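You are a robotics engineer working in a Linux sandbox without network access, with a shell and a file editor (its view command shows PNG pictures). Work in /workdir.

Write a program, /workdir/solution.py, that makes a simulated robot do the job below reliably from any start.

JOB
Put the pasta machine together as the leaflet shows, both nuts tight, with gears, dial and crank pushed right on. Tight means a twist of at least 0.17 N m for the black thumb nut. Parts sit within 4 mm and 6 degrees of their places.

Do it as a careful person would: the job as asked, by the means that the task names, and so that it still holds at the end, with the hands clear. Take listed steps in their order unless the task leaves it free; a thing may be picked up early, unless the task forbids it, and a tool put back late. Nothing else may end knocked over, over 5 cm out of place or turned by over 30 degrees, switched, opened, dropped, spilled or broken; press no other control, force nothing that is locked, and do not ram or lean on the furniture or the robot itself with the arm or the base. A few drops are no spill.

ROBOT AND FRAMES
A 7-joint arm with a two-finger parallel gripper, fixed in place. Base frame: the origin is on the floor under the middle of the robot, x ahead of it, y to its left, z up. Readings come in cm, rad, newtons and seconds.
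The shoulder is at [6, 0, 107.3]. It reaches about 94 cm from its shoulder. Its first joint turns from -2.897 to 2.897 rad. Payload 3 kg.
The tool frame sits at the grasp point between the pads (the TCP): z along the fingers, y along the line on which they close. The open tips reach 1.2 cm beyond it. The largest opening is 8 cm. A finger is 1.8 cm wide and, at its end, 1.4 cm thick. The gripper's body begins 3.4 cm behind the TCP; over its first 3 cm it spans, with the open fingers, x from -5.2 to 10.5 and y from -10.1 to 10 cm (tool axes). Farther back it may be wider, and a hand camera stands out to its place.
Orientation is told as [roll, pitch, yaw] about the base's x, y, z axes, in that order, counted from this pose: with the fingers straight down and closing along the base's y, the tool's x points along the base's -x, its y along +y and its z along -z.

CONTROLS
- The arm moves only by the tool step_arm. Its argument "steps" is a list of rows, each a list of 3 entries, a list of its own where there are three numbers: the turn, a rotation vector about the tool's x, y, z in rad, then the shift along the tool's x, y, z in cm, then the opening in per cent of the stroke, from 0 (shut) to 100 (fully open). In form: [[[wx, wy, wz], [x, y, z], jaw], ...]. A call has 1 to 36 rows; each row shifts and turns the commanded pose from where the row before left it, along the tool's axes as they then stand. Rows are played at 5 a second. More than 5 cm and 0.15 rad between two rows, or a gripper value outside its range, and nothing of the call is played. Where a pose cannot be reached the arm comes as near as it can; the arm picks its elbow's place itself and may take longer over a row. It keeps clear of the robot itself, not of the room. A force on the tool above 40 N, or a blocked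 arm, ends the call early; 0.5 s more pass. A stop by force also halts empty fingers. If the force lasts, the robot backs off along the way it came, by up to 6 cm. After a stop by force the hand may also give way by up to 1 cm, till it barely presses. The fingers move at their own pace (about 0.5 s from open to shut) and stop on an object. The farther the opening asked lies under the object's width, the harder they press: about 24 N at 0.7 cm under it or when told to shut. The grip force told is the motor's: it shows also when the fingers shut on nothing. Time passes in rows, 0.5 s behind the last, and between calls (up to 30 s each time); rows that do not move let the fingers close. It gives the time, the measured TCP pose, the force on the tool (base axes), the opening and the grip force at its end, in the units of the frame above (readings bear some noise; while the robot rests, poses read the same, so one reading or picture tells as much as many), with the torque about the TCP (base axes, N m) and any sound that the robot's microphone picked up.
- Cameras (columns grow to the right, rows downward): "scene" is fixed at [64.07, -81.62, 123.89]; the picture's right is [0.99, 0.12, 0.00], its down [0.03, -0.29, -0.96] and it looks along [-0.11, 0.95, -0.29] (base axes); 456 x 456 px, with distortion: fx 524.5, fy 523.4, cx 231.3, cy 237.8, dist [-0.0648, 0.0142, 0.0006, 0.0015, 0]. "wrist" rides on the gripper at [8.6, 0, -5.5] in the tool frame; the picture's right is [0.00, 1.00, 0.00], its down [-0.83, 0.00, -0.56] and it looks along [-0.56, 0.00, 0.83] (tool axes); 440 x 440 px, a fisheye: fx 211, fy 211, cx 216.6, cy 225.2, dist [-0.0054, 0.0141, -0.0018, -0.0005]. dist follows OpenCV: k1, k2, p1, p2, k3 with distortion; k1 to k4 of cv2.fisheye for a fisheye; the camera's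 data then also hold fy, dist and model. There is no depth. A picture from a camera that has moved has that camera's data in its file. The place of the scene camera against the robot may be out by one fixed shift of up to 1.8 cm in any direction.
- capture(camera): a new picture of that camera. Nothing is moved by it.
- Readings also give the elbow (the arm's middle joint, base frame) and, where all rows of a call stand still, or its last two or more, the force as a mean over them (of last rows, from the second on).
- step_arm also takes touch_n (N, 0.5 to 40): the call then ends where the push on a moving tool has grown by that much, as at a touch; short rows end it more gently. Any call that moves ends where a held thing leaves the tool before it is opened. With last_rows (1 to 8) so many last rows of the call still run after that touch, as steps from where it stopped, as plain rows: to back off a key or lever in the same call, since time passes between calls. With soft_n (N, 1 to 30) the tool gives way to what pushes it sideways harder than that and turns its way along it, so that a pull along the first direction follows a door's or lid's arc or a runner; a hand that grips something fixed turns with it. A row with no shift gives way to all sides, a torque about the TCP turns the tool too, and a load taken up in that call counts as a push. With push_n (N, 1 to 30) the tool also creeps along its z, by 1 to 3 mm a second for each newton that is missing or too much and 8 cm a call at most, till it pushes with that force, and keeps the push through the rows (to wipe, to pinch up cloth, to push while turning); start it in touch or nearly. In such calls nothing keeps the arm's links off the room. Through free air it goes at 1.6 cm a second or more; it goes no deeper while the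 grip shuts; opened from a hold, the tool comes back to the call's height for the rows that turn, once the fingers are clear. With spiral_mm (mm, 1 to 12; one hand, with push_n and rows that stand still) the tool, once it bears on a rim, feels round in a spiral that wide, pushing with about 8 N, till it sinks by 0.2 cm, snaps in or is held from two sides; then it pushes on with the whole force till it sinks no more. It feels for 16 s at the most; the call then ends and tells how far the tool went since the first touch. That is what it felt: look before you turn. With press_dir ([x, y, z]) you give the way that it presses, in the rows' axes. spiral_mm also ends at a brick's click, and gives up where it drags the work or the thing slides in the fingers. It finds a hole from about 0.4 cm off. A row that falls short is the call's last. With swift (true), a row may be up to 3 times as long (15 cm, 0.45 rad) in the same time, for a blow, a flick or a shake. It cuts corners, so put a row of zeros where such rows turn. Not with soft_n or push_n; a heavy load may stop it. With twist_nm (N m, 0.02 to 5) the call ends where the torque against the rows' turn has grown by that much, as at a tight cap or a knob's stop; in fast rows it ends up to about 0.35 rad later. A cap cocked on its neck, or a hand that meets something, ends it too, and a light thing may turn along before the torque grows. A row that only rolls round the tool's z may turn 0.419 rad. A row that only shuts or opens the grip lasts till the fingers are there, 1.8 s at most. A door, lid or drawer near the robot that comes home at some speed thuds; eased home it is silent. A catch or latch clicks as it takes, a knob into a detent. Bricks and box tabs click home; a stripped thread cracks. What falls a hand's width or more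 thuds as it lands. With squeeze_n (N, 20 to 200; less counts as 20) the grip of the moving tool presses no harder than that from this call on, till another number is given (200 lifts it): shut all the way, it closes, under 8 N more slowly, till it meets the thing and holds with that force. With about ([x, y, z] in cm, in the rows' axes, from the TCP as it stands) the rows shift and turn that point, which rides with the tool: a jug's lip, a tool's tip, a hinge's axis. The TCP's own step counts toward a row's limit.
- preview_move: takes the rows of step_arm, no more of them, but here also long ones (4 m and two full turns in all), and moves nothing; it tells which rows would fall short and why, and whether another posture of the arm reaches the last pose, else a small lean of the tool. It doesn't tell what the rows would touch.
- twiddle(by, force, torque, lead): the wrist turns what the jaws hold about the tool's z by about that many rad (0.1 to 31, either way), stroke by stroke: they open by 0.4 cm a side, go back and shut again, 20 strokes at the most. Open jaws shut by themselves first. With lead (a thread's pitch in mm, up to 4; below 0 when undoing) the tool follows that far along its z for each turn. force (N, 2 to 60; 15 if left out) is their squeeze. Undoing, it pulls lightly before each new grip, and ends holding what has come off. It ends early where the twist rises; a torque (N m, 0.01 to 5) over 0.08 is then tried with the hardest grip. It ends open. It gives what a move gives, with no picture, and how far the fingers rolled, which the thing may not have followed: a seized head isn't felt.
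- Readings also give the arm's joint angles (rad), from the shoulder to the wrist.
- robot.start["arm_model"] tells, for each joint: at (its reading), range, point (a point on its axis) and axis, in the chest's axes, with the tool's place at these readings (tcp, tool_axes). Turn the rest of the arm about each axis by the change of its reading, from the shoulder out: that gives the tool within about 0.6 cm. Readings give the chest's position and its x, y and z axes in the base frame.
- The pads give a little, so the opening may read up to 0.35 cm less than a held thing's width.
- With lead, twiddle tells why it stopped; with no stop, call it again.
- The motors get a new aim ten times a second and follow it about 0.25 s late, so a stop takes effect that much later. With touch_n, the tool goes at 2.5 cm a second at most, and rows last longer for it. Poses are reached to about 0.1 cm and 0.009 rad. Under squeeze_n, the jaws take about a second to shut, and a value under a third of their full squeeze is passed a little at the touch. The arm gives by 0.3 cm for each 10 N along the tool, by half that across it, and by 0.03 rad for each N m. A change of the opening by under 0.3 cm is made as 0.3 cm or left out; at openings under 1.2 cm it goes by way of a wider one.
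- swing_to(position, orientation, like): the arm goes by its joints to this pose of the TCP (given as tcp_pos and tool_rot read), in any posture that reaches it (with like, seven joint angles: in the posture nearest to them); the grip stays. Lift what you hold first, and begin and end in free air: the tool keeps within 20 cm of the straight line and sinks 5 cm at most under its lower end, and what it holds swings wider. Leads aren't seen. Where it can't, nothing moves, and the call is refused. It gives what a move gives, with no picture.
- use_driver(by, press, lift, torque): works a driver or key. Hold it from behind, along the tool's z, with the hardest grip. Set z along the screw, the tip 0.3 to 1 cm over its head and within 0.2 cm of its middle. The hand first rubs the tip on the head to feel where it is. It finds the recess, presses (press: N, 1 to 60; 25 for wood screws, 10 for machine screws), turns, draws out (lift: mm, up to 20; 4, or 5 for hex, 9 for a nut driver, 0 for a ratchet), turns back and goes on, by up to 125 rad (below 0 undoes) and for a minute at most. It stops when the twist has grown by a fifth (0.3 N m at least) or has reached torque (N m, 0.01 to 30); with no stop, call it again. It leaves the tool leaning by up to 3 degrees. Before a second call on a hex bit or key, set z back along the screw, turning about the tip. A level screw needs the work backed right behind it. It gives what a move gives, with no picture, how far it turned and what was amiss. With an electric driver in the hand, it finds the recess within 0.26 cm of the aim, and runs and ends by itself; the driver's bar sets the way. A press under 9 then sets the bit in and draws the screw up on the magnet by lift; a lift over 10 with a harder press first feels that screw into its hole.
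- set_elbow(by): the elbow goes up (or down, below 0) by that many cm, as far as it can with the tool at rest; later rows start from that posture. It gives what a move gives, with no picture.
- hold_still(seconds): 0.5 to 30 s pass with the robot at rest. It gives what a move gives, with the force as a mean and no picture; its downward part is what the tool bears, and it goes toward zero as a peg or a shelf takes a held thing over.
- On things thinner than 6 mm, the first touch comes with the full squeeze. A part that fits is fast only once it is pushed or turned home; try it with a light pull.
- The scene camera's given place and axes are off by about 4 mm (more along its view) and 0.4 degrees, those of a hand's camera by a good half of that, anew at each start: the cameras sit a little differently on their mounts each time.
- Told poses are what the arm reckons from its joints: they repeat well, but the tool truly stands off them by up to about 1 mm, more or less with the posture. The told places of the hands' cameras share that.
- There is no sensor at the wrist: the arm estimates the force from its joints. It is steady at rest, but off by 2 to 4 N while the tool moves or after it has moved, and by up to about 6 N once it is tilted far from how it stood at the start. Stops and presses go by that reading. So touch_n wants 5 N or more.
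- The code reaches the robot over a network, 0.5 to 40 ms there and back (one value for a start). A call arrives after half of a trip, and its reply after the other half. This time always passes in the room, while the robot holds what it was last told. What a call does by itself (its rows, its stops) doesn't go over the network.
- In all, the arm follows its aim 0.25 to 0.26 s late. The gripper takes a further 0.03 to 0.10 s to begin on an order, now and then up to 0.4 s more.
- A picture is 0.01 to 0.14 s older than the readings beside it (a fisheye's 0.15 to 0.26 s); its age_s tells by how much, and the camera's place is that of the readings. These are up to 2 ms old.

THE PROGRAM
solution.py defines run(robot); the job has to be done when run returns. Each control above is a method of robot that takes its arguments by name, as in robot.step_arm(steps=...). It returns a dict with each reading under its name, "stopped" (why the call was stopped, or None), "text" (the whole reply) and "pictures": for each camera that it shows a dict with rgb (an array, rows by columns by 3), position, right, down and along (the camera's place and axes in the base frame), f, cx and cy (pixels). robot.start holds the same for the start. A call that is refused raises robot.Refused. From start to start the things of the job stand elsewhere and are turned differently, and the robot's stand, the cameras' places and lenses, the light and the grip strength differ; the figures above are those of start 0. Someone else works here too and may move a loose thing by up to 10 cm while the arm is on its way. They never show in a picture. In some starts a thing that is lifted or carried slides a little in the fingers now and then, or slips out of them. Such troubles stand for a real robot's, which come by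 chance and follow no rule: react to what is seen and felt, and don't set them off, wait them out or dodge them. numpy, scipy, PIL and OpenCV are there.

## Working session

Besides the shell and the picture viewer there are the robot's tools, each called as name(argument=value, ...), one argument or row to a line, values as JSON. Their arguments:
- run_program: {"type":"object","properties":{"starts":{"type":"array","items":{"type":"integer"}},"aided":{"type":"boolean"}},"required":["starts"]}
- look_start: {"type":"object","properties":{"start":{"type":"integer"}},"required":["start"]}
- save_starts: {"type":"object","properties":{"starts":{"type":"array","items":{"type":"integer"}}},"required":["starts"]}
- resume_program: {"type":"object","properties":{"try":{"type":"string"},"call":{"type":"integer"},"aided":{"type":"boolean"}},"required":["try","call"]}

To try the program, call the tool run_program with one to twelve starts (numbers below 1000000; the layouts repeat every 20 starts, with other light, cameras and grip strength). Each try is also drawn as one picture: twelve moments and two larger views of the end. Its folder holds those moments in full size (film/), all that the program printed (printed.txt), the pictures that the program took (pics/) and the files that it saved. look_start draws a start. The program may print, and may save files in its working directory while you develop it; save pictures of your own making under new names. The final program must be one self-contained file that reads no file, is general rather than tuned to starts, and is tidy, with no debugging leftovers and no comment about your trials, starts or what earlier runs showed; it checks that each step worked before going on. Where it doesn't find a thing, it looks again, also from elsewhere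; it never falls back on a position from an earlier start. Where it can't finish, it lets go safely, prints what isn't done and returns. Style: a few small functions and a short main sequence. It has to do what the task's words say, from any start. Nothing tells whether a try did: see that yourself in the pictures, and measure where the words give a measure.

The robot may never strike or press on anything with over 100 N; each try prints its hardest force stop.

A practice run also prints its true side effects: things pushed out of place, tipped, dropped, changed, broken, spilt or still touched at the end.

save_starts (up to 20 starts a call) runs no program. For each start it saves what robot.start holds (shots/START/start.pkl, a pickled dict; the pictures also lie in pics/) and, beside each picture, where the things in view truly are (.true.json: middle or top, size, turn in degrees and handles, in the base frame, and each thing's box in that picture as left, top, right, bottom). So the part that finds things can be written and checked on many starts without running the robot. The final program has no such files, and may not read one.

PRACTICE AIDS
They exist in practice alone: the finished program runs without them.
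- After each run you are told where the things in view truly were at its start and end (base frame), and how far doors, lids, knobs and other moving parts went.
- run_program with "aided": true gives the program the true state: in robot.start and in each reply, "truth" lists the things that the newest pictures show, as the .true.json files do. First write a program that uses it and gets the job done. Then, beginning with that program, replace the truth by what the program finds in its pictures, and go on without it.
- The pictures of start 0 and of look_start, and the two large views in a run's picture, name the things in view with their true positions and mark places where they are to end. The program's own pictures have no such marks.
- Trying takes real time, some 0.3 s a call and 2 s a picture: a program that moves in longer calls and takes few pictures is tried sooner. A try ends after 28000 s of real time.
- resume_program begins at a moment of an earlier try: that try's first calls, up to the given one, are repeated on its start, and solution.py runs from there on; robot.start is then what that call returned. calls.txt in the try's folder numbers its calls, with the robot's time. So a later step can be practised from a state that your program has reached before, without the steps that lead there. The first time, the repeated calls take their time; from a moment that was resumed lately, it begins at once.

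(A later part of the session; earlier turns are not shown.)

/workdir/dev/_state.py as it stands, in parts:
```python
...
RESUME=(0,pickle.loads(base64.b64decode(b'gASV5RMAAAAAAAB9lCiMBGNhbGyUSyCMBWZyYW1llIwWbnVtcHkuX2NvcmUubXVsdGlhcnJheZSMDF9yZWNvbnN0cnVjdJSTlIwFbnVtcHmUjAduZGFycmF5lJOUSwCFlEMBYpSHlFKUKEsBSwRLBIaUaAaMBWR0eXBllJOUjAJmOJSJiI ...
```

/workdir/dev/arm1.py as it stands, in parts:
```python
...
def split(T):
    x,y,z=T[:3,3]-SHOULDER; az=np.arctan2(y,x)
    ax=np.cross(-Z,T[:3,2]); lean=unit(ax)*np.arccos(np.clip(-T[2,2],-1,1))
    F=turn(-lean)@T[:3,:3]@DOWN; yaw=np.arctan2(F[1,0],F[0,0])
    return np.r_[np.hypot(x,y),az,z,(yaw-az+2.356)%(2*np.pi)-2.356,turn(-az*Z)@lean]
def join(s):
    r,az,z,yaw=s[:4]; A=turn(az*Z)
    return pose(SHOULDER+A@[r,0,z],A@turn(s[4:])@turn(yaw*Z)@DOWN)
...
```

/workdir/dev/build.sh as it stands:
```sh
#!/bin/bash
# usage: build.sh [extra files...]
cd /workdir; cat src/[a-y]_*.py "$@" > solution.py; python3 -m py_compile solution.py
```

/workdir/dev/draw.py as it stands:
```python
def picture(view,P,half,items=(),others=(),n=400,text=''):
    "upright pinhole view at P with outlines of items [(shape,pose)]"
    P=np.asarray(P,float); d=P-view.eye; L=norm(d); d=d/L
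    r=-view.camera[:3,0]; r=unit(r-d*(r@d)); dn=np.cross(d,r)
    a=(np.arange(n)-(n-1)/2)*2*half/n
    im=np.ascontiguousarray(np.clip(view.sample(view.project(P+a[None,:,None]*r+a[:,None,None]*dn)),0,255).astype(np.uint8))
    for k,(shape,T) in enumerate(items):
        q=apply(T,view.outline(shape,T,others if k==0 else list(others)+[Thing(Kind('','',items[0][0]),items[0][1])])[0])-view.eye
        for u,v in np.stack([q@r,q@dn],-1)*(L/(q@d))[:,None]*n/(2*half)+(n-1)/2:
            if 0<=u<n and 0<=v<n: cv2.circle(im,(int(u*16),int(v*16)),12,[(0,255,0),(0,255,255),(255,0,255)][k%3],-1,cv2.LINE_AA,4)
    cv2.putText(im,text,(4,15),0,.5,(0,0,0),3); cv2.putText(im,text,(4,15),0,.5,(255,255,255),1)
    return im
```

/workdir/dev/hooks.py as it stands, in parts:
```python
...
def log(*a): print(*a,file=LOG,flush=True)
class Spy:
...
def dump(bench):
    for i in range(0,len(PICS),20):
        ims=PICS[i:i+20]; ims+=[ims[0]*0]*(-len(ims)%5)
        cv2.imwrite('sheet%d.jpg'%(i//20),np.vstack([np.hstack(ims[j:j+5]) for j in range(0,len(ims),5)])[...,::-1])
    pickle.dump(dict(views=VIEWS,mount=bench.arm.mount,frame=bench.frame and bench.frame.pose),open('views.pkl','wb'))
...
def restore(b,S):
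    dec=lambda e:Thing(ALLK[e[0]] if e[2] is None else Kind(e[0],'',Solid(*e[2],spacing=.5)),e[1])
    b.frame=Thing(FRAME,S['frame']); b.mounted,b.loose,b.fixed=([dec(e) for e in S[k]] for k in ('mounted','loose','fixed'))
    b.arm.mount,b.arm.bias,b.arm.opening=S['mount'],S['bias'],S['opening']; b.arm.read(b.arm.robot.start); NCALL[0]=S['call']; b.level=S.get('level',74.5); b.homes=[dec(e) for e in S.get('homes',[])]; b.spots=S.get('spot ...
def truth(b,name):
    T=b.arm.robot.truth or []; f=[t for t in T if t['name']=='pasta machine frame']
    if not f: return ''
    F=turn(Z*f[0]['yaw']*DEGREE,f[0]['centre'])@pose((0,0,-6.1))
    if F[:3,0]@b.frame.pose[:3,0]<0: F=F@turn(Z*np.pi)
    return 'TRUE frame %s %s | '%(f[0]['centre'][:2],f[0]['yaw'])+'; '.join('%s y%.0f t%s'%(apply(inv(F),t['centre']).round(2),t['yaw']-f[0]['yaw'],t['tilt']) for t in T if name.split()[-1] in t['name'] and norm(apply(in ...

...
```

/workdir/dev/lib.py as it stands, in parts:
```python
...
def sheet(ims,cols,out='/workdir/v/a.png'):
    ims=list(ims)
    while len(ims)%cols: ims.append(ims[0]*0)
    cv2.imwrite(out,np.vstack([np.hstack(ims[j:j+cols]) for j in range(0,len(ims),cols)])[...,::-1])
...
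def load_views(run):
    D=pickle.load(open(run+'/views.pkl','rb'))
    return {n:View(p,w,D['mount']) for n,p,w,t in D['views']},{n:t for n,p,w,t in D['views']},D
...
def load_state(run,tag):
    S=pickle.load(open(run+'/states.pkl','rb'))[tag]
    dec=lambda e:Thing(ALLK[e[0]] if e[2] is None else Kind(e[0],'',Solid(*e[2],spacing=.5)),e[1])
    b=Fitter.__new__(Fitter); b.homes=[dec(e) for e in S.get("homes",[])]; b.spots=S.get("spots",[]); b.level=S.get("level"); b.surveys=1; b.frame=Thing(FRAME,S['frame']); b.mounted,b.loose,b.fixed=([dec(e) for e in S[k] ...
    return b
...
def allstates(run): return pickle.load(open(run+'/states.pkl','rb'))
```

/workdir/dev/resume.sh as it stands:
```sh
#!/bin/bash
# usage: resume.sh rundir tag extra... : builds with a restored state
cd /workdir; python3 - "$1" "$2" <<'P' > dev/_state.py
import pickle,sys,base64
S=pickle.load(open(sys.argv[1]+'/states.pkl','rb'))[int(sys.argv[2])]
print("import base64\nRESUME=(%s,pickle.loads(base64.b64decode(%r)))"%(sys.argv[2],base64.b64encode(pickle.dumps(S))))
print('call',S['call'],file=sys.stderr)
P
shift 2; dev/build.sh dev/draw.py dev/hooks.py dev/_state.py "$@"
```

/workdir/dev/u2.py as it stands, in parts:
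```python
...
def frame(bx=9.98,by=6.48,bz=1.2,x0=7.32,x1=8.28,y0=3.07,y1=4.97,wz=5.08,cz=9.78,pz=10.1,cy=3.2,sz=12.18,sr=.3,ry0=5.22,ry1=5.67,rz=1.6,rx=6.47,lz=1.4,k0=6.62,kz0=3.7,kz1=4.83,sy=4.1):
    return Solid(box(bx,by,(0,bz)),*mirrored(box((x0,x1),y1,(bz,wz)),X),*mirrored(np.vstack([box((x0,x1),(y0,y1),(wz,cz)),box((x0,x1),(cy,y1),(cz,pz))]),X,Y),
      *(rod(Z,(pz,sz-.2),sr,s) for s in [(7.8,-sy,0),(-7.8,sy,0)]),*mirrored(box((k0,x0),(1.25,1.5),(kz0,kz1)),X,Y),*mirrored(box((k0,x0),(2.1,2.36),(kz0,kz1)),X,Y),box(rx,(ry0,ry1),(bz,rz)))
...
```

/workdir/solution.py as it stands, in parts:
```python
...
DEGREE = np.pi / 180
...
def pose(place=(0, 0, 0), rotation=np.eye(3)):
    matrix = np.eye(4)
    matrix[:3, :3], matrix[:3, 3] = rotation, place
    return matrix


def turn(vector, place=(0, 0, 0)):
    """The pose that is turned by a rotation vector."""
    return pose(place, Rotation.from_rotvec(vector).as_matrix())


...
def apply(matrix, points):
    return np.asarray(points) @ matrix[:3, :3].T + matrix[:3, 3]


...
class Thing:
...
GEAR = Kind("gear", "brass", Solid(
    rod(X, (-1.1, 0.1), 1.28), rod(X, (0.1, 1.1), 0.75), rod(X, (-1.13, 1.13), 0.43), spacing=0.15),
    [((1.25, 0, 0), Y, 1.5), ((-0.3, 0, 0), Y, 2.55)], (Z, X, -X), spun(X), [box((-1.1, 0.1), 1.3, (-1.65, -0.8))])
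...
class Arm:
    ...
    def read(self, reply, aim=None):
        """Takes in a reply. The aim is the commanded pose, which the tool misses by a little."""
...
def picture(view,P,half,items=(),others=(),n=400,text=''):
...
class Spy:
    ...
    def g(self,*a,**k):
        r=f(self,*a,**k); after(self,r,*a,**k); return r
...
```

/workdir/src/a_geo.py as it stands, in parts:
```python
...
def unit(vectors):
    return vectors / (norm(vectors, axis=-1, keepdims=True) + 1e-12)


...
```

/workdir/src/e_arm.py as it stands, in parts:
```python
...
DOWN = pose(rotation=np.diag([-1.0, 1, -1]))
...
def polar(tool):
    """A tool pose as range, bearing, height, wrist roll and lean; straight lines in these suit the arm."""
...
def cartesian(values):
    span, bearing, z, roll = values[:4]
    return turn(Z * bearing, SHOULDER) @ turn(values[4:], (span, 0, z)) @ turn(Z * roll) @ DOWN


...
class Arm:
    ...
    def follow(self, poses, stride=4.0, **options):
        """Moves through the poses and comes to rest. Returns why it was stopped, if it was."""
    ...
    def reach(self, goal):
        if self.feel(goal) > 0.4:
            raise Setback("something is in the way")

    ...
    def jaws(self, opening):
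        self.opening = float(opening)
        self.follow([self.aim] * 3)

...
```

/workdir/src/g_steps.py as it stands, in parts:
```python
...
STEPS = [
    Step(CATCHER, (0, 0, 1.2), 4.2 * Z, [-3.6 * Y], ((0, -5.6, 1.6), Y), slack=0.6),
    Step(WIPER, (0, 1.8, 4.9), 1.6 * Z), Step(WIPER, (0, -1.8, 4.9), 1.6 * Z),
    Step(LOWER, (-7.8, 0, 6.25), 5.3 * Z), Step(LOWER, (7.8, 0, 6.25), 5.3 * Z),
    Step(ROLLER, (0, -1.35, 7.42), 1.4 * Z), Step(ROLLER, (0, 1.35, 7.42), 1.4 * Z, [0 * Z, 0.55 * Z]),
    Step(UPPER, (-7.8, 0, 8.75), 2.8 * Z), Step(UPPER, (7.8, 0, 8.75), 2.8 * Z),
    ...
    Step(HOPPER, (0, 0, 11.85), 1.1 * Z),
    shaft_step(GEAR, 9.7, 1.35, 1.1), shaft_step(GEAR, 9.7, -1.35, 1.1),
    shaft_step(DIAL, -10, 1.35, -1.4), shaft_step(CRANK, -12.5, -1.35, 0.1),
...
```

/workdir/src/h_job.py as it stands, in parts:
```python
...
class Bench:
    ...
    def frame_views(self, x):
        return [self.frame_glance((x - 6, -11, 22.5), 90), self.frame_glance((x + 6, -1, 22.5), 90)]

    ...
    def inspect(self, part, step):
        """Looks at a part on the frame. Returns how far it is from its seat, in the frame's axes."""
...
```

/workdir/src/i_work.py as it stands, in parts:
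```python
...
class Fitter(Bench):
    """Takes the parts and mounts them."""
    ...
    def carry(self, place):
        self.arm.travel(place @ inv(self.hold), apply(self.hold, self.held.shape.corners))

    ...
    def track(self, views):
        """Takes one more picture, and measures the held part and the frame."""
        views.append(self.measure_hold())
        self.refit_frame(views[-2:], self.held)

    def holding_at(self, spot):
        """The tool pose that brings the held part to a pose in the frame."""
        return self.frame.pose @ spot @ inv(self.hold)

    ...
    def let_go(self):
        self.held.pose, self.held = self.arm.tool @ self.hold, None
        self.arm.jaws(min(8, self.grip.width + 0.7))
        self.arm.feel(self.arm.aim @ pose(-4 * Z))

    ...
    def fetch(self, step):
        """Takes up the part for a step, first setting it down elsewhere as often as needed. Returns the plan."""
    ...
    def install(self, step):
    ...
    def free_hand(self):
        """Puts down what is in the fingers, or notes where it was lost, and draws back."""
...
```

View /workdir/runs/020_start22/film.png

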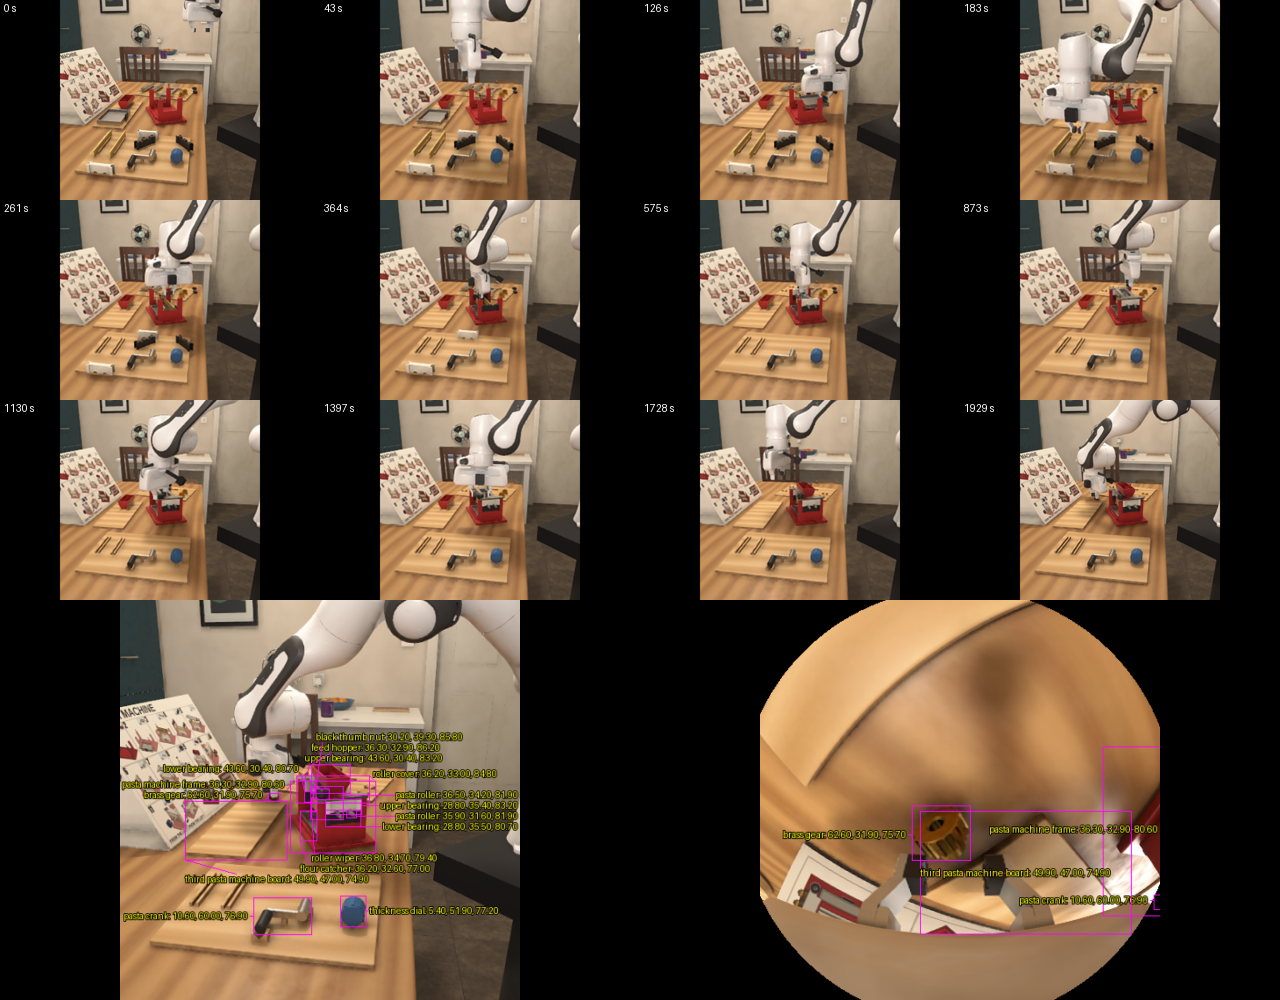

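```bash
cd /workdir; grep -E "twiddle" runs/020_start22/log.txt | sed -E "s/.*'wrist_torque/'wrist_torque/; s/'mean torque[^]]*\]',//" | cut -c1-420; sed -n '/STEP 13/,/SETBACK the gear is not where/p' runs/020_start22/log.txt | cut -c1-150 | head -40
```

```text
'wrist_torque: [0.01, -0.1, -0.04]', 'width: 3.83', 'grasp_force: 0.1', 'fingers rolled: 18.85', 'strokes: 7']
'wrist_torque: [0.23, -0.08, 0.05]', 'width: 3.83', 'grasp_force: 0.1', 'fingers rolled: 18.85', 'strokes: 7']
'wrist_torque: [0.09, -0.04, 0.11]', 'width: 3.66', 'grasp_force: 0.0', 'fingers rolled: 15.708', 'strokes: 6']
'wrist_torque: [0.04, 0.05, 0.14]', 'width: 3.69', 'grasp_force: 0.0', 'fingers rolled: 2.566', 'strokes: 3', 'stopped: the twist at the wrist rose to the torque asked for']
'wrist_torque: [0.06, 0.08, -0.01]', 'width: 3.84', 'grasp_force: 0.0', 'fingers rolled: 16.232', 'strokes: 6']
'wrist_torque: [0.05, -0.09, 0.07]', 'width: 3.81', 'grasp_force: 0.1', 'fingers rolled: 16.074', 'strokes: 6']
'wrist_torque: [0.05, -0.03, 0.0]', 'width: 3.76', 'grasp_force: 0.0', 'fingers rolled: 12.357', 'strokes: 5']
'wrist_torque: [0.07, -0.13, -0.03]', 'width: 3.67', 'grasp_force: 0.1', 'fingers rolled: 13.142', 'strokes: 5']
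'wrist_torque: [-0.1, 0.0, 0.05]', 'width: 3.71', 'grasp_force: 0.1', 'fingers rolled: 13.16', 'strokes: 7']
'wrist_torque: [-0.04, -0.05, 0.17]', 'width: 3.77', 'grasp_force: 0.0', 'fingers rolled: 15.778', 'strokes: 6']
STEP 13 gear
 plan gear w 1.5 tcp in part [ 1.25  0.   -0.6 ] picktilt 2 room 0.25 lean [-0. 30.] cam [ 1. -0.] end [9.7  1.35 7.42]
   395 t1467 18  [48.22  2.66 91.46] F [-0.1  0.6  0.2] w 7.97 0.1 
   397 t1470 12  [54.89 18.52 91.42] F [-1.  -2.   0.9] w 7.97 0.1 
 locate gear [50.98 10.36 77.  ] tilt 0.0
 plan gear w 1.5 tcp in part [ 1.25  0.   -0.6 ] picktilt 0 room 0.27 lean [-0. 30.] cam [ 1. -0.] end [9.7  1.35 7.42]
   399 t1480 21  [51.64  9.37 90.87] F [0.4 0.4 1.2] w 2.07 0.1 
   400 t1484 12 8 [51.59  9.44 81.54] F [-0.6 -0.7  1.9] w 2.07 0.1 
   402 t1486 6 8 [51.55  9.38 78.38] F [ 0.1 -0.5  1.5] w 2.07 0.2 
   403 t1488 3 8 [51.51  9.41 77.63] F [-0.3 -1.   2.7] w 2.07 0.1 
   404 t1489 5  [51.53  9.4  77.62] F [-1.2 -1.8  4.4] w 1.48 28.2 
   405 t1491 5 25 [51.53  9.42 80.56] F [-0.3 -0.6 -1.7] w 1.48 27.4 
   406 t1496 20  [52.48 28.27 93.33] F [ 0.6 -1.8 -0.5] w 1.48 28.0 
   407 t1501 13 8 [52.52 28.29 82.42] F [0.6 0.7 1.4] w 1.48 27.6 
 track gear [15.18  1.39  7.44] [ 0.2 -0.2 -0.2] hold [-1.2   0.    0.61] frame [36.61 32.42 74.52] sc 0.48 0.87
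   409 t1503 5 8 [50.15 29.16 82.41] F [ 1.4 -0.7 -0.4] w 1.48 27.8 
 track gear [12.71  1.43  7.5 ] [-0.2 -0.1 -0.1] hold [-1.09  0.    0.55] frame [36.64 32.42 74.52] sc 0.60 0.77
   411 t1505 3 8 [50.07 29.13 82.35] F [ 1.1 -0.8 -0.1] w 1.48 28.2 
   412 t1508 14 8 [47.41 30.17 82.49] F [ 2.4 -0.5 -0.4] w 1.48 28.0 stopped in row 13: the force on the tool changed by as much as was ask
 lacking 0.09
 lacking 0.09
   413 t1510 5  [47.41 30.17 82.49] F [ 1.2 -0.4 -0.1] w 2.18 0.0 
   414 t1512 7 8 [48.12 32.02 85.92] F [ 0.3 -0.2  0.5] w 2.18 0.1 
   415 t1517 22  [39.23 28.87 93.36] F [ 0.2 -0.3  1.5] w 7.99 0.1 
   416 t1519 4 8 [39.22 28.86 91.49] F [-0.1  0.   1.8] w 7.99 0.1 
   418 t1521 8  [53.93 34.09 91.46] F [-0.7 -0.3  1.3] w 7.99 0.0 
 INSPECT gear off [-0.3  -0.05  0.17] [ 0.1 -0.1 -0. ] sc 0.66 0.87 [36.86 32.32 74.52] TRUE frame [36.9, 32.4] -21.0 | [9.34 1.34 7.4 ] y-90 t90
 SETBACK there is no room to push the gear
   420 t1523 5  [53.91 34.09 91.46] F [-0.8 -0.2  1.2] w 7.99 0.1 
   421 t1526 7 8 [53.95 34.04 95.49] F [ 0.2 -0.9 -0.3] w 7.99 0.0 
   422 t1529 14  [30.37 32.25 91.5 ] F [ 0.5 -0.8  1.5] w 7.99 0.2 
   424 t1532 10  [45.15 37.28 91.54] F [-0.4 -0.6  1.4] w 7.99 0.0 
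   426 t1535 11  [46.74 22.04 91.43] F [-0.9 -0.2  0.3] w 7.99 0.0 
   428 t1538 11  [46.33 39.26 91.5 ] F [-0.6 -1.   1.1] w 7.99 0.1 
 SETBACK the gear is not where it was
```

```bash
cd /workdir; grep -E "INSPECT|SETB|spiral" runs/020_start22/log.txt | head -14 | cut -c1-200; grep -E "CPU" runs/020_start2?/log.txt; ls -la --time-style=full-iso runs/020_start22 | cut -c25-; head -3 runs/020_start22/calls.txt; sed -n '310,314p' runs/020_start22/calls.txt | cut -c1-300
```

```text
 INSPECT flour catcher off [ 0.13 -3.59  0.23] [ 0.8 -0.9  0. ] sc 0.73 0.85 [36.97 32.39 74.52] TRUE frame [37.0, 32.5] -21.0 | [ 0.15 -4.01  2.8 ] y0 t3
 INSPECT flour catcher off [ 0.05 -0.03  0.22] [ 0.8 -0.6  0. ] sc 0.86 0.88 [36.96 32.39 74.52] TRUE frame [37.0, 32.5] -21.0 | [ 0.01 -0.32  2.5 ] y0 t0
 INSPECT wiper off [ 0.    0.05 -0.02] [ 0.2 -0.1 -0.1] sc 0.67 0.86 [36.97 32.42 74.52] TRUE frame [37.0, 32.5] -21.0 | [-0.05  1.8   4.9 ] y0 t0
 INSPECT wiper off [0.   0.01 0.01] [ 0.2  0.1 -0.1] sc 0.79 0.85 [36.98 32.42 74.52] TRUE frame [37.0, 32.5] -21.0 | [-0.05  1.8   4.9 ] y0 t0; [ 0.05 -1.8   4.9 ] y0 t0
 INSPECT lower bearing off [ 0.03 -0.02  0.04] [0.2 0.2 0. ] sc 0.83 0.89 [36.96 32.41 74.52] TRUE frame [37.0, 32.5] -21.0 | [-7.78 -0.1   6.2 ] y180 t0
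 INSPECT lower bearing off [-0.    0.03  0.04] [0.1 0.  0.2] sc 0.80 0.89 [36.96 32.38 74.52] TRUE frame [37.0, 32.5] -21.0 | [7.82 0.   6.2 ] y180 t0; [-7.78 -0.1   6.2 ] y180 t0
 INSPECT roller off [ 0.   -0.07  0.14] [ 0.2  0.3 -0.1] sc 0.71 0.84 [36.96 32.41 74.52] TRUE frame [37.0, 32.5] -21.0 | [-0.05  1.8   4.9 ] y0 t0; [ 0.03 -1.49  7.4 ] y90 t90; [-0.04 -1.84  4.9 ] y0
 INSPECT roller off [ 0.07 -0.06 -0.02] [ 0.1  0.  -0.2] sc 0.73 0.87 [36.99 32.41 74.52] TRUE frame [37.0, 32.5] -21.0 | [-0.05  1.8   4.9 ] y0 t0; [ 0.03 -1.49  7.4 ] y90 t90; [-0.04 -1.84  4.9 ] y0
 INSPECT upper bearing off [0.02 0.02 0.02] [0.  0.  0.1] sc 0.87 0.91 [36.97 32.41 74.52] TRUE frame [37.0, 32.5] -21.0 | [7.82 0.   6.2 ] y180 t0; [-7.78 -0.1   6.2 ] y180 t0; [-7.82 -0.    8.7 ] y0
 INSPECT upper bearing off [0.02 0.02 0.02] [ 0.2 -0.2  0.1] sc 0.87 0.91 [36.97 32.37 74.52] TRUE frame [37.0, 32.5] -21.0 | [7.82 0.   6.2 ] y180 t0; [7.82 0.   8.7 ] y180 t0; [-7.78 -0.1   6.2 ] y1
 INSPECT cover off [-0.04  0.05  0.03] [-0.1  0.2  0.1] sc 0.88 0.88 [36.98 32.44 74.52] TRUE frame [37.0, 32.5] -21.0 | [-0.09 -0.04 10.3 ] y0 t0
 INSPECT thumb nut off [-0.   -0.02 -0.11] [-0.   0.1 -0. ] sc 0.81 0.89 [36.93 32.35 74.52] TRUE frame [36.9, 32.4] -21.0 | 
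 SETBACK stopped in row 9: the held thing left the tool; the commanded pose is now the measured one
 INSPECT thumb nut off [ 0.01 -0.06 -0.07] [ 0.  0. -0.] sc 0.85 0.94 [36.89 32.37 74.52] TRUE frame [36.9, 32.4] -21.0 | 
runs/020_start22/log.txt:CPU 228.037880119
runs/020_start25/log.txt:CPU 57.538544754

t     4096 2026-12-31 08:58:38.354239064 +0000 .
t     4096 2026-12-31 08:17:54.869873749 +0000 ..
t    11998 1970-01-01 00:00:00.000000000 +0000 calls.txt
t     4096 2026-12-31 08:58:37.922239048 +0000 film
t  1129118 1970-01-01 00:00:00.000000000 +0000 film.png
t    45110 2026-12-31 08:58:01.570237720 +0000 log.txt
t    16384 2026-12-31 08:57:59.723638709 +0000 pics
t      498 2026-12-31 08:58:01.570237720 +0000 printed.txt
t   592842 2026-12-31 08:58:01.610237721 +0000 sheet0.jpg
t   597872 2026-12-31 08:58:01.638237722 +0000 sheet1.jpg
t   542434 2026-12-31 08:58:01.658237723 +0000 sheet2.jpg
t   539013 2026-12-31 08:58:01.674237724 +0000 sheet3.jpg
t    63314 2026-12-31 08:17:54.869873749 +0000 solution.py
t    26404 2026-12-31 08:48:08.356640017 +0000 states.pkl
t 96879314 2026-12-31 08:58:01.730237726 +0000 views.pkl
1 0.0 s capture
2 6.4 s step_arm
3 6.4 s capture
310 738.4 s twiddle
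311 807.0 s twiddle
312 873.4 s twiddle
313 897.7 s twiddle
314 899.4 s step_arm
```

```bash
cd /workdir; ls -la --time-style=full-iso runs/020_start25/log.txt runs/020_start25/solution.py | cut -c25-; cat > /tmp/a.py <<'E'
exec(open('/workdir/dev/lib.py').read())
V,T,D=load_views('runs/020_start22')
last={}
for n in sorted(T):
    if n<296: continue
    f=[t for t in T[n] if t['name']=='pasta machine frame']
    if not f: continue
    F=turn(Z*f[0]['yaw']*DEGREE,f[0]['centre'])@pose((0,0,-6.1))
    s=' '.join('%s%s'%(t['name'][-4:],apply(inv(F),t['centre']).round(1)) for t in T[n] if ('gear' in t['name'] or 'nut' in t['name']) and norm(apply(inv(F),t['centre']))<19)
    if s!=last.get(0): print(n,f[0]['centre'],f[0]['yaw'],s)
    last[0]=s
print([t for t in T[max(T)] if 'nut' in t['name'] or 'gear' in t['name']])
S=allstates('runs/020_start22'); print({k:v['call'] for k,v in S.items()})
b=load_state('runs/020_start22',13); g=Thing(GEAR,b.frame.pose@pose((9.4,1.35,7.42)))
ims=[picture(V[n],g.place,4,[],[],360,str(n)) for n in (408,410,417,419)]
sheet(ims,4)
E
OMP_NUM_THREADS=1 python3 /tmp/a.py
```

```text
  4400 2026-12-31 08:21:35.182157809 +0000 runs/020_start25/log.txt
 63314 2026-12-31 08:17:54.875724569 +0000 runs/020_start25/solution.py
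296 [37.0, 32.5, 80.6] -21.0 
408 [36.9, 32.4, 80.6] -21.0 gear[14.8  1.4  7.3]
410 [36.9, 32.4, 80.6] -21.0 gear[12.2  1.4  7.3]
417 [36.9, 32.4, 80.6] -21.0 gear[9.3 1.3 7.4]
449 [36.9, 32.4, 80.6] -21.0 gear[9.3 1.3 7.4] gear[14.7  1.4  7.4]
451 [36.9, 32.4, 80.6] -21.0 gear[9.3 1.3 7.4] gear[12.2  1.4  7.5]
462 [36.6, 32.5, 80.6] -21.0 gear[9.3 1.3 7.4] gear[13.3 -0.6  1.1]
488 [36.6, 32.5, 80.6] -21.0 gear[9.3 1.3 7.4] gear[14.9  1.4  7.4]
490 [36.6, 32.5, 80.6] -21.0 gear[9.3 1.3 7.4] gear[12.6  1.4  7.3]
497 [36.6, 32.5, 80.6] -21.0 gear[9.4 1.5 7.4] gear[13.6 -4.5  1.2]
518 [36.6, 32.5, 80.6] -21.0 gear[9.4 1.5 7.4] gear[13.6 -4.4  1.2]
534 [36.6, 32.5, 80.6] -21.0 gear[9.4 1.5 7.4]
552 [36.6, 32.5, 80.6] -21.0 gear[9.4 1.5 7.4] gear[14.9  1.4  7.4]
554 [36.6, 32.5, 80.6] -21.0 gear[9.4 1.5 7.4] gear[12.2  1.4  7.4]
565 [36.3, 32.9, 80.6] -19.0 gear[9.4 1.3 7.4]
[{'name': 'brass gear', 'centre': [45.6, 31.1, 81.9], 'size': [2.6, 2.6, 2.2], 'yaw': -109.0, 'tilt': 90, 'foot_top_z': [80.1, 83.7]}, {'name': 'brass gear', 'centre': [62.5, 31.9, 75.7], 'size': [2.6, 2.6, 2.2], 'yaw': 21.0, 'tilt': 90, 'foot_top_z': [73.9, 77.5]}]
{0: 32, 1: 66, 2: 91, 3: 116, 4: 141, 5: 166, 6: 191, 7: 217, 8: 242, 9: 267, 10: 292, 11: 320, 12: 368, 13: 394}
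```

View /workdir/v/a.png

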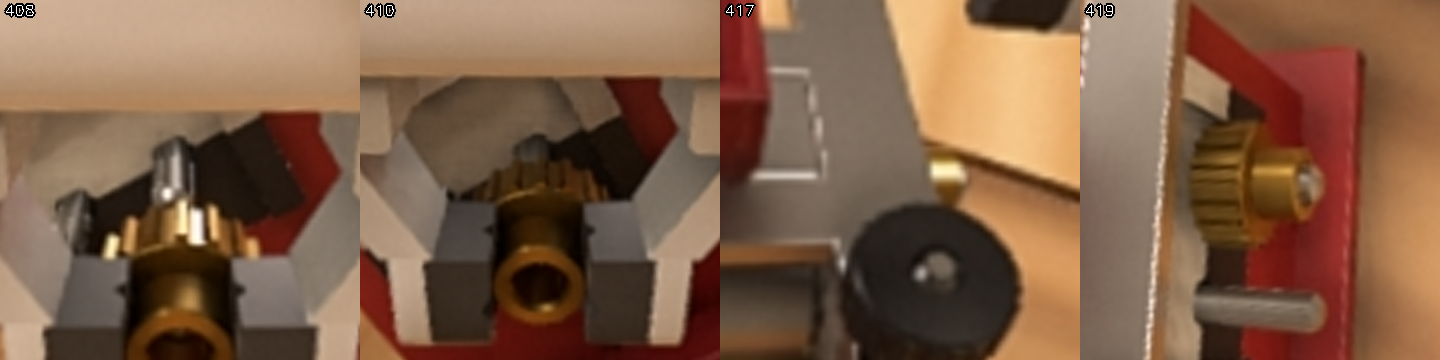

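```bash
cd /workdir
cat > dev/x4.py <<'E'
def rowsof(arm,rows,**o):
    d=arm.robot.step_arm(steps=rows,**o); arm.read(d); return d
def tighten(self,step):
    arm=self.arm; still=lambda j:[[0,0,0],[0,0,0],j]
    centre=arm.tool[:3,3].copy(); opening=100*(2.55+0.8)/8
    def roll_to(target,jaw,rate=0.4,**o):
        by=polar(arm.tool)[3]-target; n=int(abs(by)/rate)+1
        return rowsof(arm,[[[0,0,by/n],[0,0,0],jaw]]*min(n,33)+[still(jaw)]*3,**o)
    def recentre():
        v=polar(arm.tool); g=polar(pose(centre)@DOWN); g[3]=v[3]; arm.follow([cartesian(g)])
    stops=0
    for k in range(14):
        r0=polar(arm.tool)[3]
        d=roll_to(-1.7,0,twist_nm=0.3); r1=polar(arm.tool)[3]
        d1=arm.robot.hold_still(seconds=0.5)
        arm.jaws(3.35); d2=arm.robot.hold_still(seconds=0.5)
        centre[2]-=0.1*(r0-r1)/2/np.pi
        log('STROKE %d %.2f->%.2f'%(k,r0,r1),'Tz',d['wrist_torque'][2],d1['wrist_torque'][2],d2['wrist_torque'][2],'F',np.array(d1['contact_force'])-d2['contact_force'],'drift',np.array(d1['tcp_pos'])+arm.bias-centre,'w',d1['width'],(d['stopped'] or '')[:50],[x for x in d['text'].split('\n') if 'heard' in x])
        if d['stopped']: stops+=1
        if stops>=2: break
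        roll_to(3.3,opening); recentre(); arm.jaws(0)
    roll_to(2.5,opening); recentre(); arm.jaws(0); out=[]
    for k in range(12):
        d=rowsof(arm,[[[0,0,0.04],[0,0,0],0]]+[still(0)]*2); out.append('%.3f:%.2f'%(polar(arm.tool)[3],d['wrist_torque'][2]))
    log('SLOW',*out); arm.jaws(3.35); log('open',arm.robot.hold_still(seconds=0.5)['wrist_torque'])
    out=[]
    for k in range(6):
        d=rowsof(arm,[[[0,0,0.04],[0,0,0],opening]]+[still(opening)]*2); out.append('%.3f:%.2f'%(polar(arm.tool)[3],d['wrist_torque'][2]))
    log('FREE',*out)
    self.hold = inv(self.arm.tool) @ self.frame.pose @ pose(step.seat)
Fitter.tighten=tighten
def probe(b,direction,count,size,limit,tag):
    arm=b.arm; out=[]; j=min(100,arm.opening/.08)
    for k in range(count):
        d=rowsof(arm,[[[0,0,0],(size*direction@arm.tool[:3,:3]).tolist(),j]]+[[[0,0,0],[0,0,0],j]]*2)
        f=-np.array(d['contact_force'])@direction
        out.append('%.2f:%.0f%s'%((inv(b.frame.pose)@arm.tool@b.hold)[0,3],f,''.join(x for x in d['text'].split('\n') if 'heard' in x)))
        if f>limit or d['stopped']: break
    log('PROBE',tag,*out)
def shaft(b,step):
    end=b.fetch(step).end; part=b.held; arm=b.arm; out=unit(step.way); end=inv(b.frame.pose)@end
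    short=(end[:3,3]-step.seat)@out; entry=pose(step.way-short*out)@end
    b.carry(b.frame.pose@pose(2.3*out)@entry); views=[]
    for _ in range(2): b.track(views); arm.reach(b.holding_at(entry))
    way=b.frame.pose[:3,:3]@-out
    probe(b,way,int((3.7-short)/.15),.15,14,'in')
    probe(b,-way,7,.12,14,'pull'); probe(b,way,12,.12,16,'in')
    b.track([]); b.let_go(); b.inspect(part,step); b.loose.remove(part); b.mounted.append(part)
    log('   ',truth(b,'pasta roller')); 
def run(robot):
    b=Fitter(Spy(robot)); restore(b,RESUME[1])
    for i in (10,13,14,15,16):
        try:
            log('STEP',i)
            if i==10: b.install(STEPS[i])
            else: shaft(b,STEPS[i])
        except Exception: log(traceback.format_exc()[-600:]); b.free_hand()
    b.frame_views(0); log(truth(b,'gear'),truth(b,'dial'),truth(b,'crank'))
    dump(b)
E
sed -i "s/if name.split()\[-1\] in t\['name'\]/if (name if name=='pasta roller' else name.split()[-1]) in t['name']/" dev/hooks.py
sed -i 's/11\.41/11.31/g; s/11\.85/11.7/; s/GEAR, 9\.7/GEAR, 9.5/g' src/g_steps.py
dev/resume.sh runs/020_start22 10 dev/x4.py
```

```text
call 292
```

resume_program(
  try="020_start22",
  call=292,
  aided=true,
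)

```text
start 22: the program ran to its end; ended at 951 s after 167 calls; force stops 0; side effects: none; picture: runs/021_start22/film.png
truly, at the start (base frame, cm): pasta machine frame middle [37.0, 32.5, 80.6], turned -21.0 degrees; lower bearing middle [18.3, 54.2, 76.5], turned -176.0 degrees; upper bearing middle [13.1, 71.2, 76.5], turned 134.0 degrees; roller wiper middle [22.6, 61.5, 76.4], turned -45.0 degrees; pasta roller middle [69.7, 13.5, 76.9], turned -146.0 degrees; brass gear middle [51.0, 10.5, 76.9], turned 119.0 degrees; lower bearing middle [10.5, 44.5, 76.5], turned -96.0 degrees; upper bearing middle [22.3, 50.6, 76.5], turned -45.0 degrees; roller wiper middle [26.2, 65.1, 76.4], turned -45.0 degrees; pasta roller middle [74.8, 16.6, 76.9], turned -146.0 degrees; brass gear middle [54.1, 5.4, 76.9], turned 119.0 degrees; thickness dial middle [5.4, 51.9, 77.2], turned 133.0 degrees; pasta crank middle [10.6, 60.0, 76.9], turned -135.0 degrees; roller cover middle [61.4, 10.7, 76.4], turned -58.0 degrees; feed hopper middle [56.2, 40.7, 77.2], turned -45.0 degrees; flour catcher middle [44.5, 52.3, 76.6], turned -45.0 degrees
truly, at the end (base frame, cm): pasta machine frame middle [37.1, 32.4, 80.6], turned -21.0 degrees; lower bearing middle [44.4, 29.6, 80.7], turned 158.0 degrees; upper bearing middle [44.4, 29.6, 83.2], turned 158.0 degrees; pasta roller middle [36.6, 31.1, 81.9], turned 68.0 degrees; brass gear middle [46.6, 30.1, 81.9], turned -112.0 degrees; lower bearing middle [29.9, 35.3, 80.7], turned 159.0 degrees; upper bearing middle [29.9, 35.3, 83.2], turned -21.0 degrees; pasta roller middle [37.7, 33.7, 81.9], turned -112.0 degrees; brass gear middle [63.1, 7.3, 76.4], turned -6.0 degrees; thickness dial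 middle [28.3, 37.4, 81.9], turned 69.0 degrees; pasta crank middle [11.4, 60.3, 76.8], turned -156.0 degrees; roller cover middle [37.2, 32.5, 84.8], turned -21.0 degrees; feed hopper middle [56.2, 40.7, 77.2], turned -45.0 degrees; flour catcher middle [37.0, 32.2, 77.0], turned -21.0 degrees; black thumb nut middle [53.4, -1.7, 75.4], turned -74.0 degrees; black thumb nut middle [57.6, -5.1, 76.0], turned 16.0 degrees
```

```bash
cd /workdir; ls -la --time-style=full-iso runs/021_start22/{log.txt,solution.py} | cut -c25-; grep -E "STEP|STROKE|SLOW|FREE|open|PROBE|INSPECT|SETB|Error|NONE|plan|locate|TRUE|track" runs/021_start22/log.txt | cut -c1-330
```

```text
 15138 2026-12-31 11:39:00.810590757 +0000 runs/021_start22/log.txt
 74295 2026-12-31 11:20:37.944486569 +0000 runs/021_start22/solution.py
STEP 10
 plan thumb nut w 2.55 tcp in part [-0.   0.   0.9] picktilt 14 room 0.48 lean [-0.  0.] cam [-0. -1.] end [ 7.8  -4.1  11.31]
 locate thumb nut [53.53 -1.82 75.25] tilt 12.0
 plan thumb nut w 2.55 tcp in part [-0.   0.   0.9] picktilt 12 room 0.48 lean [-0.  0.] cam [-0. -1.] end [ 7.8  -4.1  11.31]
 SETBACK something is in the way
    if i==10: b.install(STEPS[i])
STEP 13
 plan gear w 1.5 tcp in part [1.41 0.   0.58] picktilt 15 room 0.45 lean [15. 29.] cam [ 1. -0.] end [9.5  1.35 7.42]
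 locate gear [51.   10.66 76.97] tilt 3.0
 plan gear w 1.5 tcp in part [1.41 0.   0.58] picktilt 17 room 0.36 lean [15. 29.] cam [ 1. -0.] end [9.5  1.35 7.42]
 track gear [15.08  1.4   7.44] [ 0.1  0.1 -0.2] hold [-1.1   0.    0.86] frame [36.67 32.5  74.52] sc 0.53 0.74
 track gear [12.38  1.33  7.46] [ 0.   0.1 -0.1] hold [-1.11  0.    0.84] frame [36.71 32.5  74.52] sc 0.62 0.73
PROBE in 12.31:3 12.12:4 12.09:5 11.83:3 11.71:2 11.51:2 11.42:2 11.22:2 11.06:2 11.02:3 10.81:2 10.74:4 10.49:2 10.45:3 10.27:2 10.07:2 10.02:3 9.83:3 9.81:7 9.78:10 9.78:12 9.78:15
PROBE pull 9.78:-12 9.78:-10 9.78:-8 9.78:-5 9.78:-3 9.89:-1 9.92:-1
PROBE in 9.92:2 9.84:2 9.76:3 9.75:7 9.75:10 9.75:12 9.75:14 9.69:16
 track gear [9.6  1.28 7.45] [ 0.2 -0.2 -0.2] hold [-1.12  0.    0.82] frame [36.79 32.47 74.52] sc 0.50 0.69
 INSPECT gear off [ 0.04 -0.09  0.27] [ 0.2 -0.2 -0.2] sc 0.66 0.86 [36.94 32.4  74.52] TRUE frame [37.0, 32.5] -21.0 | [9.38 1.24 7.4 ] y-90 t90
    TRUE frame [37.0, 32.5] -21.0 | [-0.06 -1.52  7.4 ] y90 t90; [-0.15  1.23  7.4 ] y-90 t90
STEP 14
 plan gear w 1.5 tcp in part [1.25 0.   0.3 ] picktilt 1 room 0.25 lean [-0. -0.] cam [1. 0.] end [11.05 -1.35  7.42]
 locate gear [54.14  5.56 76.98] tilt 1.0
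 plan gear w 1.5 tcp in part [1.46 0.   0.77] picktilt 15 room 0.51 lean [ 15. -43.] cam [-1. -0.] end [ 9.5  -1.35  7.42]
 SETBACK stopped in row 9: the held thing left the tool; the commanded pose is now the measured one
STEP 15
 plan dial w 3.2 tcp in part [-0.28  0.    0.29] picktilt 17 room 0.30 lean [-15.  43.] cam [1. 0.] end [-10.     1.35   7.42]
 locate dial [ 5.36 51.87 77.28] tilt 3.0
 plan dial w 3.2 tcp in part [-0.28  0.    0.29] picktilt 16 room 0.26 lean [-15.  43.] cam [1. 0.] end [-10.     1.35   7.42]
 track dial [-15.25   1.36   7.38] [0.2 0.  0.1] hold [0.08 0.01 0.3 ] frame [36.95 32.33 74.52] sc 0.71 0.46
 track dial [-12.87   1.27   7.39] [ 0.2  1.  -0.5] hold [0.05 0.01 0.27] frame [36.88 32.3  74.52] sc 0.69 0.46
PROBE in -12.79:-1 -12.62:-0 -12.46:-0 -12.34:1 -12.21:1 -11.98:0 -11.90:0 -11.73:0 -11.59:0 -11.45:0 -11.31:-0 -11.22:0 -10.99:0 -10.86:0 -10.77:0 -10.58:0 -10.38:0 -10.27:1 -10.15:1 -10.07:3 -10.07:7 -10.05:9 -10.04:13 -10.03:16
PROBE pull -10.03:-14 -10.04:-11 -10.04:-8 -10.05:-6 -10.05:-4 -10.06:-1 -10.18:0
PROBE in -10.05:-0 -10.04:2 -10.03:5 -10.03:8 -10.02:10 -10.02:12 -10.01:14 -9.99:16 -9.83:16
 track dial [-9.91  1.31  7.41] [0.  0.5 1.2] hold [0.05 0.01 0.27] frame [36.94 32.34 74.52] sc 0.00 0.65
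 INSPECT dial off [ 0.21 -0.03  0.18] [0.  0.5 1.2] sc 0.63 0.70 [37.11 32.42 74.52] TRUE frame [37.1, 32.4] -21.0 | [-10.01   1.51   7.4 ] y90 t90
    TRUE frame [37.1, 32.4] -21.0 | [-0.   -1.39  7.4 ] y89 t90; [0.09 1.43 7.4 ] y-91 t90
STEP 16
 plan crank w 1.6 tcp in part [1.9 0.  0.8] picktilt 0 room 1.00 lean [ -0. -30.] cam [1. 0.] end [-14.05  -1.35   7.42]
 locate crank [ 9.24 59.25 75.98] tilt 1.0
 plan crank w 1.6 tcp in part [1.9 0.  0.8] picktilt 1 room 0.50 lean [ -0. -30.] cam [1. 0.] end [-14.05  -1.35   7.42]
 SETBACK something is in the way
    else: shaft(b,STEPS[i])
TRUE frame [37.1, 32.4] -21.0 | [9.69 1.26 7.4 ] y-91 t90 TRUE frame [37.1, 32.4] -21.0 | [-10.01   1.51   7.4 ] y90 t90 TRUE frame [37.1, 32.4] -21.0 | 
```

```bash
cd /workdir; grep -h "^ frame" runs/018_start22/log.txt runs/020_start22/log.txt runs/020_start25/log.txt| head; sed -n '1,/STEP 13/p' runs/021_start22/log.txt | grep -v plan | cut -c1-170 | head -14;  sed -n '/STEP 16/,$p' runs/021_start22/log.txt | grep -E "^   [0-9]" | cut -c1-170 | head; python3 -c "
import cv2; a=cv2.imread('/workdir/runs/021_start22/sheet0.jpg'); print(a.shape); cv2.imwrite('/workdir/v/a.png',cv2.resize(a,None,fx=.8,fy=.8,interpolation=cv2.INTER_AREA))"
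```

```text
 frame [36.99 32.39 74.43] [  0.  -0. -21.] D [ 0.05  0.13 -0.11]
 frame [37.   32.38 74.52] [  0.   -0.1 -20.9] D [ 0.07  0.11 -0.12]
STEP 10
   293 t644 22  [48.7  -8.62 91.42] F [ 0.7 -0.1 -0.4] w 7.97 0.0 
   295 t647 12  [59.36  4.99 91.39] F [-0.7 -1.3  0.7] w 7.97 0.0 
 locate thumb nut [53.53 -1.82 75.25] tilt 12.0
   297 t654 13  [52.53 -1.87 91.08] F [ 1.  -0.2  0.8] w 3.5 0.0 
   298 t659 14 8 [52.44 -1.84 79.88] F [ 0.1 -1.   2.9] w 3.5 0.0 
   300 t662 6 8 [53.16 -1.79 76.82] F [-1.5 -0.1  2.3] w 3.5 0.0 
   301 t662 3 8 [53.18 -1.75 76.62] F [-0.9  0.   1.1] w 3.5 0.1 stopped in row 2: the force on the tool changed by as much as was aske
 SETBACK something is in the way
raceback (most recent call last):
  File "solution.py", line 1298, in run
    if i==10: b.install(STEPS[i])
              ~~~~~~~~~^^^^^^^^^^
  File "solution.py", line 1105, in install
   445 t923 12  [15.88 53.39 91.46] F [ 0.5 -0.2  0. ] w 7.97 0.1 
   447 t926 11  [ 2.31 64.1  91.46] F [ 1.1 -0.2  1.2] w 7.97 0.0 
   449 t932 12  [10.21 57.56 90.81] F [-1.9  1.2  0.1] w 2.65 0.1 
   450 t937 13 8 [10.12 57.52 80.68] F [-1.1  0.7  2.7] w 2.65 0.0 
   452 t939 6 8 [10.16 57.5  77.81] F [-0.2  0.   4.1] w 2.65 0.0 stopped in row 6: the force on the tool changed by as much as was aske
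   453 t940 4 8 [10.16 57.53 77.8 ] F [-1.   0.6  3.7] w 2.67 0.4 stopped in row 2: the force on the tool changed by as much as was aske
   454 t942 5  [10.16 57.52 77.81] F [-0.7  0.5  2.1] w 3.37 0.2 
   455 t944 7 8 [10.14 57.49 81.72] F [ 0.4 -0.9  0.4] w 3.37 0.0 
   456 t949 21  [30.7  32.44 91.51] F [-1.5 -0.5  1.3] w 7.96 0.1 
   458 t952 10  [45.48 37.38 91.43] F [-1.6 -0.3  0.6] w 7.96 0.2 
(1280, 1600, 3)
```

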